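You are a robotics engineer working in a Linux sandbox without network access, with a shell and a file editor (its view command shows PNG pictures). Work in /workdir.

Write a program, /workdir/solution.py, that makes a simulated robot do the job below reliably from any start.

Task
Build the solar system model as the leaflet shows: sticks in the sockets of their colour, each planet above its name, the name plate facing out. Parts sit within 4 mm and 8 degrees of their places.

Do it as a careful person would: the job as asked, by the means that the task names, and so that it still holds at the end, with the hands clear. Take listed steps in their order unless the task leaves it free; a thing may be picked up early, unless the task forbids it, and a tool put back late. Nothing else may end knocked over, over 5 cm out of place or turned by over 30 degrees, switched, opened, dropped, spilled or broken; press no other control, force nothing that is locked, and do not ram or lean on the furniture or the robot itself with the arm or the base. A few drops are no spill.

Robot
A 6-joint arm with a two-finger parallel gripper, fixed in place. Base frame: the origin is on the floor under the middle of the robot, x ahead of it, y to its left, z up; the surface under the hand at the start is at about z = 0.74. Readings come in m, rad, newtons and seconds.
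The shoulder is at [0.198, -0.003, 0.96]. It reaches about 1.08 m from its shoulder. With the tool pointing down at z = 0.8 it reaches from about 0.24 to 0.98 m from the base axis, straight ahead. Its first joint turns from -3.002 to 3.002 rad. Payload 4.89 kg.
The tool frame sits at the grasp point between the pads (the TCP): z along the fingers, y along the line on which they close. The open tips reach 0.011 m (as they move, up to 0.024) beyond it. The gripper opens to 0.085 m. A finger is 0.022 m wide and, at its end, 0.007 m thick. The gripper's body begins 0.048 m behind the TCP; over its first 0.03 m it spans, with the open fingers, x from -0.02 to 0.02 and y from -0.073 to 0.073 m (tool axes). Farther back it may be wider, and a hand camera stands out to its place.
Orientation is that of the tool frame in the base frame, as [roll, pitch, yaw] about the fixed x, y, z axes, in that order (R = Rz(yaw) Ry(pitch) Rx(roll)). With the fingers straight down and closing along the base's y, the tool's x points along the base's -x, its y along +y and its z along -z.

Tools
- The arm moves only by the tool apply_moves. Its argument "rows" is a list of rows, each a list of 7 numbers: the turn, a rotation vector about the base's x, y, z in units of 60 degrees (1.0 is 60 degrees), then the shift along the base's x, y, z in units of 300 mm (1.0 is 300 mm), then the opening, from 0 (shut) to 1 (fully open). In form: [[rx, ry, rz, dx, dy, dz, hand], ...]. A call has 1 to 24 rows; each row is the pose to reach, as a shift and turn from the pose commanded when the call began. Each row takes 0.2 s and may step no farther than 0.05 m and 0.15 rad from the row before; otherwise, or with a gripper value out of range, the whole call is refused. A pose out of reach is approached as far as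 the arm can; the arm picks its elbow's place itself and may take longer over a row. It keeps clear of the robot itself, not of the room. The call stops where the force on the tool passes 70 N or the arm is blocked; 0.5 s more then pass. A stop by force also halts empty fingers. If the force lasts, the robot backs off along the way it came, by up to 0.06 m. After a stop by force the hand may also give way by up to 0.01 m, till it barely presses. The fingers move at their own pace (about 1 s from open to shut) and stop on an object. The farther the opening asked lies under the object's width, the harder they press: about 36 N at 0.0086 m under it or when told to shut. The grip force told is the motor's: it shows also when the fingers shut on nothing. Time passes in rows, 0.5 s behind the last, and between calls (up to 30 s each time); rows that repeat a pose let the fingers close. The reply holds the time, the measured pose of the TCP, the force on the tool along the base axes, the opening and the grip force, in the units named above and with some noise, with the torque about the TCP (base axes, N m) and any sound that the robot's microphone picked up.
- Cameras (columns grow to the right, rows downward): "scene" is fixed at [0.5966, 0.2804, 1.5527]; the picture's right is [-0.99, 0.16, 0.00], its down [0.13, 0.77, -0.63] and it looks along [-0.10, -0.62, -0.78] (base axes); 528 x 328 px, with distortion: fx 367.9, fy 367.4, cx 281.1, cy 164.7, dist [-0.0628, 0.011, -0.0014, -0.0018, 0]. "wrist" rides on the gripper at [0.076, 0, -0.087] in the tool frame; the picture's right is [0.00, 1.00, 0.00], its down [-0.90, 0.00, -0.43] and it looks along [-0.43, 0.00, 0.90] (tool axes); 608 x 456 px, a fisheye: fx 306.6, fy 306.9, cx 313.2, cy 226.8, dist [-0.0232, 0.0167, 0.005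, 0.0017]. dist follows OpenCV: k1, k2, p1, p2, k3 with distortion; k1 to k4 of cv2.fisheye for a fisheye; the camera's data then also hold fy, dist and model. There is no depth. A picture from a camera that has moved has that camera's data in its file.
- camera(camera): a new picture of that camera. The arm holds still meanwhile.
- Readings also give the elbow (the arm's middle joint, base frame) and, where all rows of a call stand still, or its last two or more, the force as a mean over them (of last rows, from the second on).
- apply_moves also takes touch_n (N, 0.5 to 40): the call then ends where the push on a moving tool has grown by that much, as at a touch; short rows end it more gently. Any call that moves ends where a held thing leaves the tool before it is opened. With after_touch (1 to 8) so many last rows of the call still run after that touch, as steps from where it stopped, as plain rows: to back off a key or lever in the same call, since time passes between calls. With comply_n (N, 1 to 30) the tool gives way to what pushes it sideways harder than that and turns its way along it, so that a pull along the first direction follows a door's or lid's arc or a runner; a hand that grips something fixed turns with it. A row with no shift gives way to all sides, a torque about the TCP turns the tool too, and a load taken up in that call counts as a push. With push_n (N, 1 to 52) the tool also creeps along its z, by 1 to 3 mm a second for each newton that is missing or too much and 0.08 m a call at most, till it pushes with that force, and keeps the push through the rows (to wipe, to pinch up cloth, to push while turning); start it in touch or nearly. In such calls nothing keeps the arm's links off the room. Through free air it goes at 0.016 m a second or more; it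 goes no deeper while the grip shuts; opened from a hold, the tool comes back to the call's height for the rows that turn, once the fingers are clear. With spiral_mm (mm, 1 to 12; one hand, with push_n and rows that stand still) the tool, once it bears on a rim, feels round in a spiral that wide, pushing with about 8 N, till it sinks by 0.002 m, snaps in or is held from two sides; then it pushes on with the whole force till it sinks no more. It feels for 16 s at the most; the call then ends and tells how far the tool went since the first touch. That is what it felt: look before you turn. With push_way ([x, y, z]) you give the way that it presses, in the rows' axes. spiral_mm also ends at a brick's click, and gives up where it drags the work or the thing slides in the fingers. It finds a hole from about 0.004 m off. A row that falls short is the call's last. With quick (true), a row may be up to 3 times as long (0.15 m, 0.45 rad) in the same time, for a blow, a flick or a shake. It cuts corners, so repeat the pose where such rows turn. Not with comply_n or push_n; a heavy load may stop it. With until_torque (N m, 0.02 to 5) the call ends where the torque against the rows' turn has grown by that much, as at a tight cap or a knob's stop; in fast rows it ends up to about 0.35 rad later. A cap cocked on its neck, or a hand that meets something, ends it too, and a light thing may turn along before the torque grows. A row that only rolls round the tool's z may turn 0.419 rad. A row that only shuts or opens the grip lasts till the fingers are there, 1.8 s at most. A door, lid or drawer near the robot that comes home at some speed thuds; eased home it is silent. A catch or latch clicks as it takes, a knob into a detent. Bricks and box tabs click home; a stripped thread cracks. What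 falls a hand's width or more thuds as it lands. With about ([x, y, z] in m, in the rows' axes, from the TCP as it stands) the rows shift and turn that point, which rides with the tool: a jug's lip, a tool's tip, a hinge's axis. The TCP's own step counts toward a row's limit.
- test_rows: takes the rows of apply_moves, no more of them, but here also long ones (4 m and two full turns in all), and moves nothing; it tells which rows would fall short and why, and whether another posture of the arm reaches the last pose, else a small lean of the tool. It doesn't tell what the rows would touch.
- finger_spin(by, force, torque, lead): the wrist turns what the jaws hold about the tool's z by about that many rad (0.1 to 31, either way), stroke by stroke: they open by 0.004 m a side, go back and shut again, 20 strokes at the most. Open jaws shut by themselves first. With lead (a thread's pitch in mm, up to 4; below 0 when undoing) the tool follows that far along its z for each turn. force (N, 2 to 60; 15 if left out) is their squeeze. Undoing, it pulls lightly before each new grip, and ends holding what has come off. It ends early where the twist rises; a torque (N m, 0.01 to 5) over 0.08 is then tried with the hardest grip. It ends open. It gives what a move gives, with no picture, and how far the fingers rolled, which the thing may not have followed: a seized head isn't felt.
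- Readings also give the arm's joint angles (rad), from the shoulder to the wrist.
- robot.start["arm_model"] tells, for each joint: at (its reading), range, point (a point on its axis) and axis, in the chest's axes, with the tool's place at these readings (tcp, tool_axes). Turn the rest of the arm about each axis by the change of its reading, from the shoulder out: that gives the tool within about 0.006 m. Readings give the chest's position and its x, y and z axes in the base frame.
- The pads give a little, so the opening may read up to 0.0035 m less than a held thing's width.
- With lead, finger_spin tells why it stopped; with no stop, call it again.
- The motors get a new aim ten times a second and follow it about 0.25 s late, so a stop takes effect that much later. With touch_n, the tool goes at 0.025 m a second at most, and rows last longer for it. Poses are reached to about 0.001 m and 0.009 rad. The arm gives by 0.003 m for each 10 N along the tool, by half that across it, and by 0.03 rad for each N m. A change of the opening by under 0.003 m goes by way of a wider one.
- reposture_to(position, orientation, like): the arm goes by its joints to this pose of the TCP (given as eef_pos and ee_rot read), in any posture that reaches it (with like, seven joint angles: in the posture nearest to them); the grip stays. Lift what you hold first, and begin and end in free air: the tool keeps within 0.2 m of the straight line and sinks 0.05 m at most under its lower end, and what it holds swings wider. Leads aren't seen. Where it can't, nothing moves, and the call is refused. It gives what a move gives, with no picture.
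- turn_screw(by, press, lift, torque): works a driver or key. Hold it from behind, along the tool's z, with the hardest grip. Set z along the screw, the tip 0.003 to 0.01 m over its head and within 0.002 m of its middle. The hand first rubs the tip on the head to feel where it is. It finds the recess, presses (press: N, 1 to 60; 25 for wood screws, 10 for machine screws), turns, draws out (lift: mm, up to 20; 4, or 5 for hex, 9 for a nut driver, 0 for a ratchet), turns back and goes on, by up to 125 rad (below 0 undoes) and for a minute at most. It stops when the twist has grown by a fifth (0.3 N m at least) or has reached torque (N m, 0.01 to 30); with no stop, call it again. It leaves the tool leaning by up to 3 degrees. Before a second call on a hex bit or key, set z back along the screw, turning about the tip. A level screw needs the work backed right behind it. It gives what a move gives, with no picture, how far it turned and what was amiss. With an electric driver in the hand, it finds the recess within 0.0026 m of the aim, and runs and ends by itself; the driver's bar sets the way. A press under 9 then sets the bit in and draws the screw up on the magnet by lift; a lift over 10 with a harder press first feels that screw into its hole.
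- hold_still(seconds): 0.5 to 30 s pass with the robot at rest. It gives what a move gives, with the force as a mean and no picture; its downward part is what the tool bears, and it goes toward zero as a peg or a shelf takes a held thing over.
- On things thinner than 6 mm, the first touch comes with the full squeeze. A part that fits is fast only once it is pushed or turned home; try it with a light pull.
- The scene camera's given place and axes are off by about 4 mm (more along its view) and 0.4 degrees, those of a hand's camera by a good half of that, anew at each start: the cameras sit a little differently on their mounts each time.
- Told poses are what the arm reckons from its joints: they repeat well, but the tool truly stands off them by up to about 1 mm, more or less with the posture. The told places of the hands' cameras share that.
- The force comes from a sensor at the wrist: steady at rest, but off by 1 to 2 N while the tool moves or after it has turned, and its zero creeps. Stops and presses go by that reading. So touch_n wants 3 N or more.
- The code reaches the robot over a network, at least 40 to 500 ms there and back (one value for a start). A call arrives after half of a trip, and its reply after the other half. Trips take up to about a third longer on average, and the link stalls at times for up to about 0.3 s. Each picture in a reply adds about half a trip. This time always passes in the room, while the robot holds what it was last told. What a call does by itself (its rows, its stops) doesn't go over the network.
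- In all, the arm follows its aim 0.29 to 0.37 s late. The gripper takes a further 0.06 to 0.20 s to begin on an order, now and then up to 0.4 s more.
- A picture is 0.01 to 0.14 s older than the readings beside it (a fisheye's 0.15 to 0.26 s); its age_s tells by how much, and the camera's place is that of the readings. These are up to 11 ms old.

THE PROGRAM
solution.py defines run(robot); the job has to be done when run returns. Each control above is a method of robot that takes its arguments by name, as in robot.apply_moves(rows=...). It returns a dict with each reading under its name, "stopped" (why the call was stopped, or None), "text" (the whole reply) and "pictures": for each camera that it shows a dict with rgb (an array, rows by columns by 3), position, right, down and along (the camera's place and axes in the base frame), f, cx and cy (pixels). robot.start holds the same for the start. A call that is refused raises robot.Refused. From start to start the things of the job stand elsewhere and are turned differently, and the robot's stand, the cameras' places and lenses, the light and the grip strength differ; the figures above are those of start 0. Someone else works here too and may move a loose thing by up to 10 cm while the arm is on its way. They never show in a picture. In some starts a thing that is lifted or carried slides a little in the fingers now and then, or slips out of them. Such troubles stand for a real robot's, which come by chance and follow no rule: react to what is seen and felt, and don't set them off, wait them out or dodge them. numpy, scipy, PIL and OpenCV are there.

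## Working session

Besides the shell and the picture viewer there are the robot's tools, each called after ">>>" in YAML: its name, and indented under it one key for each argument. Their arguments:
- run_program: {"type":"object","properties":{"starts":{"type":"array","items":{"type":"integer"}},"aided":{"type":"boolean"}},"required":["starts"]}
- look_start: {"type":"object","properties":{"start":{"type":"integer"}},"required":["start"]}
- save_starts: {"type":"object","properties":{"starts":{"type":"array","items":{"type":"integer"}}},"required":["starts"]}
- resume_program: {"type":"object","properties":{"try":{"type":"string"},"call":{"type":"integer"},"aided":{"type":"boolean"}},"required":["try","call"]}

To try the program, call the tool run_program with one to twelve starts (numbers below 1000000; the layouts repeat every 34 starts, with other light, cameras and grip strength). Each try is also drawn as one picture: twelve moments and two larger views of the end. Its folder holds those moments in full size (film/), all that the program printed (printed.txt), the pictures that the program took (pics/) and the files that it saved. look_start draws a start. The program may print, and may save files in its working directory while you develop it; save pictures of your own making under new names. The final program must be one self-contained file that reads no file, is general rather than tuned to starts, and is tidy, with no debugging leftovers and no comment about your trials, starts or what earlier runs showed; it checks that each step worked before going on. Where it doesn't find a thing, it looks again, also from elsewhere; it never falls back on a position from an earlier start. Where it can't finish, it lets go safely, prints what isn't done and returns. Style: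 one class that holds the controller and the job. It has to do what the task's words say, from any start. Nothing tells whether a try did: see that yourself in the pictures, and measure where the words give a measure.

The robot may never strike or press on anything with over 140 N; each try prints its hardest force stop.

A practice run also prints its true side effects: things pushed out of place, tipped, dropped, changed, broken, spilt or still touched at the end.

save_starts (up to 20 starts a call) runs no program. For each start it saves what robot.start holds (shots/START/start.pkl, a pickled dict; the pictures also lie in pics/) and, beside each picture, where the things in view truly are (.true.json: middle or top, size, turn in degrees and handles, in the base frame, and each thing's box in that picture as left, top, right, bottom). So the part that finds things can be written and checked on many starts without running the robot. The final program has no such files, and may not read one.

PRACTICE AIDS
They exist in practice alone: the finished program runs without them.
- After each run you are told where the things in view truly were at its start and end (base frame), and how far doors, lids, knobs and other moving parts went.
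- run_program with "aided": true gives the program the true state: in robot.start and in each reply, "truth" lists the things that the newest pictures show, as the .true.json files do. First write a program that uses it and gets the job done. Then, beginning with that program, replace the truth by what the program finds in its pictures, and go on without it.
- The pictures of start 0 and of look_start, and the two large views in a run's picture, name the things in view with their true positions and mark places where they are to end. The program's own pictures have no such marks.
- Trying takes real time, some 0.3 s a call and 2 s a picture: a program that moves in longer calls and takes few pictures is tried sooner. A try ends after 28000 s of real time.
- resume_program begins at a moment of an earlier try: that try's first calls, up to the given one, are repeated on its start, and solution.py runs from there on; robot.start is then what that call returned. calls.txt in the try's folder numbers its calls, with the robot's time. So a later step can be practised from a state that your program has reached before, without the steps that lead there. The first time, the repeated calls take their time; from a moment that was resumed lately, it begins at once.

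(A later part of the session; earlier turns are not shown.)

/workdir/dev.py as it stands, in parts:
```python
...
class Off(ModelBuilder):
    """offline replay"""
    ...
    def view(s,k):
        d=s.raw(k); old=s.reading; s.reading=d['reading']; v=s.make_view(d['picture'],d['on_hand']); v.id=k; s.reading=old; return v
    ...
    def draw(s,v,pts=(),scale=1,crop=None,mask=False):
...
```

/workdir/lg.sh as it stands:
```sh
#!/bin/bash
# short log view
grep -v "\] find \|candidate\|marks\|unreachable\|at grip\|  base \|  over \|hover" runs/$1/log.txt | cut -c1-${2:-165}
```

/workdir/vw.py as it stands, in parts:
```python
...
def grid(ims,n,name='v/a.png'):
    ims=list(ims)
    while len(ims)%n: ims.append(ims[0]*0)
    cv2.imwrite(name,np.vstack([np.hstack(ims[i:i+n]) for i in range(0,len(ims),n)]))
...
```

```bash
cd /workdir && ./lg.sh 019_start46 190 | grep -v "  held \|  touch \|\] seat " | awk '/shape/{n++; if(n%3!=0) next} {print}' | head -170
```

```text
[47s v13] calibrate [ 0.555  -0.331   3.996   0.0005 -0.0031  0.0007  0.0052 -0.0069  0.0009 -0.0034] 0.9465 [-0.0747 -0.0755]
[47s v13] === install red stick of Mars
[58s v13] grip red stick of Mars [ 0.6868 -0.1063  0.8004] (array([0., 0., 0.]), np.float64(-1.570796326794897)) room 0.0097 gap 0.0200 direct True [ 0.  0. -1.]
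[58s v14]       truth red stick [ 0.688 -0.107  0.773] tilt 0 yaw -131.0 z [0.748, 0.798]
[64s v14]   shut 0.0081 [0.1, -0.5, -0.1]
[72s v14] DROP red stick of Mars [ 0.4788 -0.3046  0.9292]
[72s v14] lost red stick of Mars [ 0.4788 -0.3046  0.9292]
[76s v15] check red stick of Mars [-0.      0.0003 -0.    ] [-0.0014  0.0033  1.    ] 0.1814 0.0020
[82s v16] check red stick of Mars [-0.0002  0.      0.    ] [-0.0053  0.0029  1.    ] 0.4185 0.0101
[90s v17] check red stick of Mars [-0.0009  0.0009  0.    ] [-0.0132  0.0142  0.9998] 0.4234 0.0117
[131s v26]       truth red stick [ 0.544 -0.244  0.783] tilt 0 yaw -148.0 z [0.758, 0.808]
[153s v30]   shape red stick of Mars 5 [ 0.5433 -0.2438  0.7835] [0.0031 0.003  1.    ] 0.8071 0.3746
[158s v30] grip red stick of Mars [ 0.5434 -0.2438  0.8079] (array([0., 0., 0.]), np.float64(-0.9282151115311382)) room 0.0130 gap 0.0200 direct True [-0.0012  0.0045 -1.    ]
[163s v31]   shut 0.0081 [0.1, -0.1, 0.6]
[167s v32]       truth red stick [ 0.479 -0.305  0.842] tilt 0 yaw -154.0 z [0.817, 0.867]
[175s v32]   push [ 0.0002 -0.0002 -0.0004] [-1.0, 1.2, 6.5]
[179s v33]       truth red stick [ 0.48  -0.306  0.783] tilt 0 yaw -154.0 z [0.758, 0.808]
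[179s v33] check red stick of Mars [-0.0001 -0.0001  0.    ] [0.0017 0.0001 1.    ] 0.8333 0.3012
[179s v33] === end red stick of Mars True real 187
[179s v33] === install red stick of Mercury
[183s v33] grip red stick of Mercury [ 0.6955 -0.1801  0.8004] (array([0., 0., 0.]), np.float64(-1.5707963267948968)) room 0.0097 gap 0.0200 direct True [ 0.  0. -1.]
[183s v34]       truth red stick [ 0.697 -0.181  0.773] tilt 0 yaw -131.0 z [0.748, 0.798]
[188s v34]   shut 0.0081 [-0.3, 0.4, 0.3]
[193s v35]       truth red stick [ 0.532 -0.282  0.842] tilt 0 yaw -131.0 z [0.817, 0.867]
[205s v36]       truth red stick [ 0.532 -0.283  0.783] tilt 0 yaw -131.0 z [0.758, 0.808]
[205s v36] check red stick of Mercury [-0.0001  0.0001 -0.    ] [0.0012 0.0018 1.    ] 0.7429 0.2913
[205s v36] === end red stick of Mercury True real 212
[205s v36] === install yellow stick of Earth
[210s v36] grip yellow stick of Earth [ 0.7521 -0.0306  0.8094] (array([0., 0., 0.]), np.float64(-1.5707963267948968)) room 0.0122 gap 0.0200 direct True [ 0.  0. -1.]
[210s v37]       truth yellow stick [ 0.754 -0.031  0.783] tilt 0 yaw -131.0 z [0.748, 0.818]
[216s v37]   shut 0.0081 [0.8, 0.1, 0.3]
[224s v37] DROP yellow stick of Earth [ 0.6179 -0.2999  0.9436]
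[224s v37] lost yellow stick of Earth [ 0.6179 -0.2999  0.9436]
[228s v38] check yellow stick of Earth [ 0.0006 -0.0008  0.    ] [ 0.0144 -0.0105  0.9998] 0.3021 0.0057
[233s v39] check yellow stick of Earth [ 0.0015 -0.0001 -0.0001] [ 0.0286 -0.0023  0.9996] 0.5086 -0.0006
[242s v40] check yellow stick of Earth [-0.0005 -0.0008 -0.0001] [-0.0073 -0.0155  0.9999] 0.3675 0.0216
[283s v49]       truth yellow stick [ 0.643 -0.254  0.762] tilt 90 yaw 135.0 z [0.757, 0.767]
[309s v53]   shape yellow stick of Earth 5 [ 0.6425 -0.2532  0.7623] [-0.7106 -0.7035  0.011 ] 0.6821 0.6724
[313s v53] grip yellow stick of Earth [ 0.6283 -0.2672  0.7817] (array([0., 0., 0.]), np.float64(0.7795851588560838)) room 0.0108 gap 0.0200 direct False [-0.0099  0.     -1.    ]
[320s v54]   ground [ 0.0003 -0.0005 -0.0001] [0.2, -0.5, 0.1]
[322s v54]   shut 0.0075 [0.1, 0.2, 0.1]
[330s v54] set down yellow stick of Earth [0.7711 0.0451 0.7637] (array([ 0.0064, -0.0076,  0.    ]), np.float64(0.6981317007977317)) 0.0311
[335s v54]   down [0.0004 0.0002 0.002 ] [-0.3, 0.4, 0.5]
[341s v55]       truth yellow stick [0.788 0.059 0.744] tilt 90 yaw 130.0 z [0.738, 0.75]
[364s v59]   shape yellow stick of Earth 5 [0.7872 0.0595 0.744 ] [-0.7592 -0.6509  0.0027] 0.7179 0.5771
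[374s v59] grip yellow stick of Earth [0.8128 0.0815 0.7679] (array([-0.3406,  0.3977,  0.    ]), np.float64(-2.4333222415833102)) room 0.0400 gap 0.0200 direct True [ 0.8678 -0.     -0.4968
[382s v60]   ground [ 0.0005 -0.0007 -0.0022] [0.2, -0.5, 0.8]
[384s v60]   shut 0.0081 [0.4, -0.3, 0.4]
[393s v61]       truth yellow stick [ 0.618 -0.299  0.857] tilt 179 yaw 94.0 z [0.822, 0.892]
[405s v62]       truth yellow stick [ 0.619 -0.3    0.793] tilt 180 yaw 94.0 z [0.758, 0.828]
[405s v62] check yellow stick of Earth [-0.0001  0.0001  0.    ] [ 0.0018 -0.0019  1.    ] 0.8250 0.6267
[405s v62] === end yellow stick of Earth True real 384
[405s v62] === install yellow stick of Venus
[417s v62] grip yellow stick of Venus [ 0.7608 -0.1043  0.8094] (array([0., 0., 0.]), np.float64(1.5707963267948966)) room 0.0101 gap 0.0200 direct True [ 0.  0. -1.]
[417s v63]       truth yellow stick [ 0.762 -0.105  0.783] tilt 0 yaw -131.0 z [0.748, 0.818]
[423s v63]   shut 0.0081 [0.3, -0.2, 0.0]
[432s v64]       truth yellow stick [ 0.535 -0.391  0.857] tilt 1 yaw -130.0 z [0.822, 0.892]
[444s v65]       truth yellow stick [ 0.536 -0.391  0.793] tilt 0 yaw -130.0 z [0.758, 0.828]
[444s v65] check yellow stick of Venus [ 0.0002 -0.0006 -0.    ] [ 0.0046 -0.0099  0.9999] 0.8732 0.6917
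[444s v65] === end yellow stick of Venus True real 411
[444s v65] === install green stick of Saturn
[448s v65] grip green stick of Saturn [ 0.6538 -0.1439  0.8294] (array([0., 0., 0.]), np.float64(1.5707963267948966)) room 0.0117 gap 0.0200 direct True [ 0.  0. -1.]
[448s v66]       truth green stick [ 0.655 -0.144  0.793] tilt 0 yaw -131.0 z [0.748, 0.838]
[454s v66]   shut 0.0081 [-0.4, -0.6, 0.4]
[459s v66] DROP green stick of Saturn [ 0.6138 -0.2     0.9072]
[459s v66] lost green stick of Saturn [ 0.6138 -0.2     0.9072]
[502s v75]       truth green stick [ 0.656 -0.144  0.793] tilt 0 yaw -144.0 z [0.748, 0.838]
[526s v79]   shape green stick of Saturn 5 [ 0.6555 -0.1438  0.8095] [0.0001 0.0049 1.    ] 0.7165 0.4173
[531s v79] grip green stick of Saturn [ 0.6555 -0.1438  0.8285] (array([0., 0., 0.]), np.float64(-0.7754006436331944)) room 0.0276 gap 0.0200 direct True [-0.0008  0.0031 -1.    ]
[537s v80]   shut 0.0081 [-0.1, -0.2, 0.4]
[542s v81]       truth green stick [ 0.587 -0.237  0.852] tilt 0 yaw -145.0 z [0.807, 0.897]
[549s v81]   push [ 0.0005 -0.0003  0.03  ] [-1.3, 0.5, 9.2]
[556s v81]   push [-0.0012  0.0009  0.0101] [-0.8, 0.4, 7.9]
[561s v82]       truth green stick [ 0.588 -0.238  0.803] tilt 0 yaw -145.0 z [0.758, 0.848]
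[561s v82] check green stick of Saturn [0.0005 0.     0.    ] [ 0.0068 -0.0014  1.    ] 0.8095 0.5875
[561s v82] === end green stick of Saturn True real 507
[561s v82] === install green stick of Jupiter
[565s v82] grip green stick of Jupiter [ 0.7936 -0.0666  0.8295] (array([0., 0., 0.]), np.float64(-0.7853981633974485)) room 0.0281 gap 0.0200 direct True [ 0.  0. -1.]
[565s v83]       truth green stick [ 0.795 -0.068  0.793] tilt 0 yaw -131.0 z [0.748, 0.838]
[570s v83]   shut 0.0081 [-0.6, -0.5, 0.2]
[576s v83]    reply ['heard: thud', 'stopped in row 19: the held thing left the tool; the commanded pose is now the measured one']
[576s v83] lost green stick of Jupiter [ 0.6449 -0.3247  0.9683]
[613s v92]       truth green stick [ 0.779 -0.385  0.744] tilt 90 yaw 130.0 z [0.739, 0.749]
[626s v95]   shape green stick of Jupiter 4 [ 0.763  -0.3855  0.7616] [-0.8165 -0.362   0.4498] 0.5065 0.2727
[684s v107]   shape green stick of Jupiter 4 [ 0.7632 -0.3844  0.7628] [-0.825  -0.4146  0.3841] 0.4578 0.2802
[742s v119]   shape green stick of Jupiter 4 [ 0.8126 -0.3507  0.7593] [-0.5723 -0.6661 -0.4784] 0.4489 0.2751
[795s v131]   shape green stick of Jupiter 4 [ 0.8127 -0.3518  0.7591] [-0.6005 -0.6484 -0.468 ] 0.4709 0.2643
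[847s v143]   shape green stick of Jupiter 4 [ 0.7623 -0.3859  0.7616] [-0.8197 -0.3523  0.4517] 0.4324 0.2598
[904s v155]   shape green stick of Jupiter 4 [ 0.7607 -0.3895  0.7583] [-0.795  -0.2606  0.5478] 0.4987 0.2746
[962s v167]   shape green stick of Jupiter 4 [ 0.813  -0.351   0.7599] [-0.5965 -0.6509 -0.4697] 0.4921 0.2784
[962s v167] === end green stick of Jupiter False real 848
[962s v167] === install blue stick of Neptune
[970s v167] grip blue stick of Neptune [ 0.7194 -0.0683  0.8494] (array([0., 0., 0.]), np.float64(-2.356194490192345)) room 0.0271 gap 0.0200 direct True [ 0.  0. -1.]
[970s v168]       truth blue stick [ 0.721 -0.069  0.803] tilt 0 yaw -131.0 z [0.748, 0.858]
[976s v168]   shut 0.0081 [-0.3, -0.7, 0.2]
[984s v168] DROP blue stick of Neptune [ 0.6735 -0.3208  0.9923]
[984s v168] lost blue stick of Neptune [ 0.6735 -0.3208  0.9923]
[1021s v177]       truth blue stick [ 0.784 -0.341  0.744] tilt 90 yaw -25.0 z [0.738, 0.75]
[1034s v180]   shape blue stick of Neptune 4 [ 0.7552 -0.3724  0.7785] [-0.5118 -0.5961  0.6187] 0.4651 0.2451
[1044s v180] grip blue stick of Neptune [ 0.8062 -0.2918  0.7679] (array([-0.4749,  0.2205,  0.    ]), np.float64(-2.00544271973279)) room 0.0343 gap 0.0200 direct True [ 0.8682 -0.     -0.4
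[1050s v181]   ground [ 0.0004 -0.0002 -0.0019] [-0.4, -0.3, 0.7]
[1053s v181]   shut 0.0081 [-0.3, 0.2, 0.4]
[1059s v182]       truth blue stick [ 0.665 -0.368  0.887] tilt 180 yaw -67.0 z [0.832, 0.942]
[1072s v183]       truth blue stick [ 0.667 -0.369  0.813] tilt 180 yaw -67.0 z [0.758, 0.868]
[1072s v183] check blue stick of Neptune [-0.     -0.0003 -0.    ] [ 0.0003 -0.004   1.    ] 0.7273 0.5805
[1072s v183] === end blue stick of Neptune True real 992
[1072s v183] === install blue stick of Uranus
[1076s v183] grip blue stick of Uranus [ 0.7281 -0.1421  0.8495] (array([0., 0., 0.]), np.float64(-2.617993877991494)) room 0.0156 gap 0.0200 direct True [ 0.  0. -1.]
[1082s v184]   shut 0.0081 [-0.3, 0.3, 0.6]
[1090s v184] DROP blue stick of Uranus [ 0.4579 -0.3802  0.9739]
[1090s v184] lost blue stick of Uranus [ 0.4579 -0.3802  0.9739]
[1094s v185] check blue stick of Uranus [-0.0001 -0.0006  0.    ] [ 0.0007 -0.0091  1.    ] 0.2111 -0.0356
[1100s v186] check blue stick of Uranus [-0.0016  0.0004  0.    ] [-0.0248  0.0031  0.9997] 0.2588 0.0002
[1108s v187] check blue stick of Uranus [ 0.0001  0.0006 -0.    ] [0.0014 0.0137 0.9999] 0.4760 -0.0260
[1160s v197]       truth blue stick [ 0.505 -0.389  0.762] tilt 90 yaw 140.0 z [0.756, 0.768]
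[1177s v200]   shape blue stick of Uranus 5 [ 0.5045 -0.3885  0.7622] [-0.6374 -0.7705  0.0031] 0.7782 0.4828
[1188s v200] grip blue stick of Uranus [ 0.538  -0.348   0.7839] (array([-0.4036,  0.3336,  0.    ]), np.float64(-2.2614701610954913)) room 0.0031 gap 0.0200 direct True [ 0.8674 -0.     -0.
[1195s v201]   ground [0.0001 0.0001 0.0001] [-0.2, -0.5, 0.4]
[1197s v201]   shut 0.0081 [-0.2, -1.2, 0.1]
[1216s v203] check blue stick of Uranus [ 0.0005 -0.0003  0.    ] [ 0.0046 -0.0014  1.    ] 0.6364 0.5123
[1216s v203] === end blue stick of Uranus True real 1100
[1216s v203] === install white stick of Sun
[1221s v203] grip white stick of Sun [ 0.7858 -0.1597  0.8695] (array([0., 0., 0.]), np.float64(-2.356194490192345)) room 0.0400 gap 0.0240 direct True [ 0.  0. -1.]
[1227s v204]   shut 0.0120 [0.1, -0.6, -0.2]
[1246s v206] check white stick of Sun [ 0.0003 -0.0003  0.    ] [ 0.0028 -0.0034  1.    ] 0.9565 0.5963
[1246s v206] === end white stick of Sun True real 1123
[1270s v211] check white stick of Sun [ 0.0005  0.     -0.    ] [0.0029 0.0013 1.    ] 0.7719 0.6037
[1270s v211] check blue stick of Uranus [ 0.0007 -0.0001  0.    ] [0.0049 0.0018 1.    ] 0.7372 0.5050
[1270s v211] check blue stick of Neptune [ 0.0008  0.0006 -0.    ] [0.0023 0.0018 1.    ] 0.7500 0.6197
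[1270s v211] check green stick of Saturn [ 0.0007  0.0003 -0.    ] [0.0097 0.0005 1.    ] 0.7679 0.5526
[1270s v211] check yellow stick of Venus [ 0.0007 -0.0003 -0.0001] [ 0.0026 -0.0014  1.    ] 0.8387 0.7207
[1270s v211] check yellow stick of Earth [ 0.0008  0.0002 -0.0001] [ 0.0047 -0.0015  1.    ] 0.7625 0.7339
[1270s v211] check red stick of Mercury [ 0.0002  0.0004 -0.    ] [0.0073 0.0079 0.9999] 0.7560 0.4274
[1270s v211] check red stick of Mars [ 0.0002 -0.0002 -0.    ] [0.0039 0.0016 1.    ] 0.7868 0.3789
[1270s v211] === install green stick of Jupiter
[1278s v212]       truth green stick [ 0.78  -0.386  0.744] tilt 90 yaw 130.0 z [0.739, 0.749]
[1292s v215]   shape green stick of Jupiter 4 [ 0.8018 -0.3681  0.7438] [-0.8283 -0.5075  0.2373] 0.4495 0.4104
[1349s v227]   shape green stick of Jupiter 4 [ 0.7988 -0.3704  0.7441] [-0.8281 -0.4661  0.3114] 0.4731 0.4391
[1407s v239]   shape green stick of Jupiter 4 [ 0.8014 -0.3686  0.7436] [-0.7752 -0.6316  0.0145] 0.5967 0.4463
[1465s v251]   shape green stick of Jupiter 4 [ 0.8017 -0.3689  0.7431] [-0.7765 -0.63    0.009 ] 0.5339 0.4123
[1522s v263]   shape green stick of Jupiter 4 [ 0.7998 -0.3701  0.7435] [-0.7962 -0.6033  0.0461] 0.5885 0.4686
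[1581s v275]   shape green stick of Jupiter 4 [ 0.8013 -0.3685  0.7438] [-0.7736 -0.6336  0.0087] 0.5683 0.4539
[1642s v287]   shape green stick of Jupiter 4 [ 0.8235 -0.3436  0.7628] [-0.515  -0.624  -0.5877] 0.5037 0.2622
[1642s v287] === end green stick of Jupiter False real 1434
[1661s v292] check white stick of Sun [ 0.0018  0.0009 -0.    ] [0.0085 0.006  0.9999] 0.7333 0.6443
[1661s v292] check blue stick of Uranus [ 0.0015  0.0011 -0.    ] [0.008  0.0095 0.9999] 0.8188 0.4475
[1661s v292] check blue stick of Neptune [ 0.0016  0.0006 -0.0001] [0.0095 0.0017 1.    ] 0.7421 0.5774
[1661s v292] check green stick of Saturn [ 0.0022  0.0007 -0.0001] [0.0242 0.0055 0.9997] 0.7633 0.4720
[1661s v292] check yellow stick of Venus [ 0.0014  0.0004 -0.0001] [0.0149 0.006  0.9999] 0.7707 0.7224
[1661s v292] check yellow stick of Earth [ 0.0019  0.0006 -0.0001] [0.0225 0.0037 0.9997] 0.6918 0.7056
[1661s v292] check red stick of Mercury [ 0.0016  0.0011 -0.0001] [0.0228 0.018  0.9996] 0.6929 0.3924
[1661s v292] check red stick of Mars [ 0.0013  0.0009 -0.0001] [0.0196 0.0193 0.9996] 0.7864 0.4406
[1661s v292] === install green stick of Jupiter
[1682s v296]   shape green stick of Jupiter 4 [ 0.8069 -0.3576  0.7586] [-0.4097 -0.622  -0.6673] 0.5176 0.3462
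[1729s v306] ABORT cap
```

```bash
cd /workdir && grep -n "\[52[0-9]s\|\[5[3-6][0-9]s" runs/019_start46/log.txt | cut -c1-200 | head -40; grep -n "v9[2-6]\]" runs/019_start46/log.txt | cut -c1-200 | head -50; cat vw.py; python3 - <<'EOF'
from dev import *
import vw
o=Off('019_start46',95); print(o.things)
vw.grid([o.draw(o.view(k)) for k in (92,93,94,95)],2)
EOF
```

```text
163:[526s v79]   shape green stick of Saturn 5 [ 0.6555 -0.1438  0.792 ] [0.0033 0.0016 1.    ] 0.7417 0.5234
164:[526s v79]   shape green stick of Saturn 5 [ 0.6512 -0.1391  0.7933] [ 0.0098 -0.0066  0.9999] 0.4390 0.1699
165:[526s v79]   shape green stick of Saturn 5 [ 0.6555 -0.1438  0.8095] [0.0001 0.0049 1.    ] 0.7165 0.4173
166:[531s v79] grip green stick of Saturn [ 0.6555 -0.1438  0.8285] (array([0., 0., 0.]), np.float64(-0.7754006436331944)) room 0.0276 gap 0.0200 direct True [-0.0008  0.0031 -1.    ]
167:[531s v80]   hover [ 0.656 -0.145  0.792] [ 0.0004 -0.0012  0.    ] [0.0024 0.0015 1.    ] 0.9286 0.4735
168:[535s v80]   at grip [-0.0004 -0.0002 -0.0003] [-0.1, -0.6, 0.4]
169:[537s v80]   shut 0.0081 [-0.1, -0.2, 0.4]
170:[542s v80] seat green stick of Saturn [ 0.5855 -0.2364  0.8395] (array([-0.0045, -0.0045,  0.    ]), np.float64(-0.7853981633974483)) room 0.0363
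171:[542s v81]       truth green stick [ 0.587 -0.237  0.852] tilt 0 yaw -145.0 z [0.807, 0.897]
172:[542s v81]   held [0.0013 0.0005 0.009 ] [-0.004   0.0356  0.0002] 0.5622 0.4275
173:[542s v81]   base [ 0.0009 -0.0008 -0.0006 -0.    ] 0.9383
174:[545s v81]   over [ 0.0008 -0.0007  0.0103] [ 0.0053 -0.0054  0.0002]
175:[546s v81]   touch [-0.    0.    0.03] [0.3, 0.3, 0.5]
176:[549s v81]   push [ 0.0005 -0.0003  0.03  ] [-1.3, 0.5, 9.2]
177:[552s v81]   over [-0.0016  0.0014  0.0029] [ 0.0054 -0.0026  0.0001]
178:[554s v81]   touch [-0.0014  0.0011  0.0101] [-0.4, 0.3, 1.3]
179:[556s v81]   push [-0.0012  0.0009  0.0101] [-0.8, 0.4, 7.9]
180:[561s v82]       truth green stick [ 0.588 -0.238  0.803] tilt 0 yaw -145.0 z [0.758, 0.848]
181:[561s v82] check green stick of Saturn [0.0005 0.     0.    ] [ 0.0068 -0.0014  1.    ] 0.8095 0.5875
182:[561s v82] === end green stick of Saturn True real 507
183:[561s v82] === install green stick of Jupiter
184:[565s v82] grip green stick of Jupiter [ 0.7936 -0.0666  0.8295] (array([0., 0., 0.]), np.float64(-0.7853981633974485)) room 0.0281 gap 0.0200 direct True [ 0.  0. -1.]
185:[565s v83]       truth green stick [ 0.795 -0.068  0.793] tilt 0 yaw -131.0 z [0.748, 0.838]
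186:[565s v83]   hover [ 0.795  -0.0672  0.793 ] [ 0.0014 -0.0007  0.    ] [ 0.001  -0.0003  1.    ] 0.9091 0.4090
187:[569s v83]   at grip [-0.0005  0.0001 -0.0001] [-0.1, -0.3, 0.0]
199:[613s v92]       truth green stick [ 0.779 -0.385  0.744] tilt 90 yaw 130.0 z [0.739, 0.749]
200:[626s v95]   shape green stick of Jupiter 4 [ 0.779  -0.3844  0.7441] [0.7638 0.6454 0.0008] 0.7018 0.7477
201:[626s v95]   shape green stick of Jupiter 4 [ 0.779  -0.3844  0.7441] [0.7643 0.6449 0.0005] 0.7202 0.7475
202:[626s v95]   shape green stick of Jupiter 4 [ 0.763  -0.3855  0.7616] [-0.8165 -0.362   0.4498] 0.5065 0.2727
import pickle,cv2,numpy as np
def L(run,n): return pickle.load(open(f'runs/{run}/{n}.pkl','rb'))['pictures']['wrist']
def crop(p,w,h,s,c=None):
    im=p['rgb'][...,::-1]; c=c or (313,227)
    x0=int(np.clip(c[0]-w//2,0,608-w)); y0=int(np.clip(c[1]-h//2,0,456-h))
    return cv2.resize(im[y0:y0+h,x0:x0+w][::-1,::-1].copy(),None,fx=s,fy=s,interpolation=cv2.INTER_CUBIC)
def grid(ims,n,name='v/a.png'):
    ims=list(ims)
    while len(ims)%n: ims.append(ims[0]*0)
    cv2.imwrite(name,np.vstack([np.hstack(ims[i:i+n]) for i in range(0,len(ims),n)]))
def proj(p,P):
    P=np.asarray(P,float); M=np.array([p['right'],p['down'],p['along']]); q=(P-p['position'])@M.T
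    k=p['dist']; r=np.hypot(q[...,0],q[...,1])+1e-12
    if p['model']=='fisheye':
        t=np.arctan2(r,q[...,2]); s=t*(1+k[0]*t**2+k[1]*t**4+k[2]*t**6+k[3]*t**8)/r
        x,y=q[...,0]*s,q[...,1]*s
    else:
        a,b=q[...,0]/q[...,2],q[...,1]/q[...,2]; r2=a*a+b*b; s=1+k[0]*r2+k[1]*r2**2+k[4]*r2**3
        x=a*s+2*k[2]*a*b+k[3]*(r2+2*a*a); y=b*s+k[2]*(r2+2*b*b)+2*k[3]*a*b
    return np.stack([p['f']*x+p['cx'],p['fy']*y+p['cy']],-1)
def start(s): return pickle.load(open(f'shots/{s}/start.pkl','rb'))
def rz(a): c,s=np.cos(a),np.sin(a); return np.array([[c,-s,0],[s,c,0],[0,0,1.]])
def ortho(p,c,yaw,z,w,h,res,gridmm=0):
    x,y=np.meshgrid(np.arange(-w/2,w/2,res),np.arange(h/2,-h/2,-res)); R=rz(yaw)
    P=np.array([c[0],c[1],z])+x[...,None]*R[:,0]+y[...,None]*R[:,1]
    uv=proj(p,P).astype('f4'); im=cv2.remap(p['rgb'][...,::-1].copy(),uv[...,0],uv[...,1],cv2.INTER_CUBIC)
    if gridmm:
        for k in np.arange(-1,1,gridmm):
            i=int(round((k+w/2)/res)); j=int(round((h/2-k)/res)); col=(0,0,255) if abs(k)<1e-6 else (0,255,255)
            if 0<=i<im.shape[1]: im[::5,i]=col
            if 0<=j<im.shape[0]: im[j,::5]=col
    return im
{'base': array([ 0.554 , -0.3307,  3.9978,  0.0005]), 'table': array([ 0.6671, -0.4616,  3.925 ,  0.    ]), 'rack': array([ 0.7257, -0.1073,  3.9988, -0.0001]), 'tray': array([ 0.3205, -0.5259,  3.9316,  0.0002]), 'leaflet': array([ 0.7331, -0.4229,  3.7734,  0.0003]), 'bin': array([ 0.4326, -0.8636,  3.9255,  0.0001])}
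```

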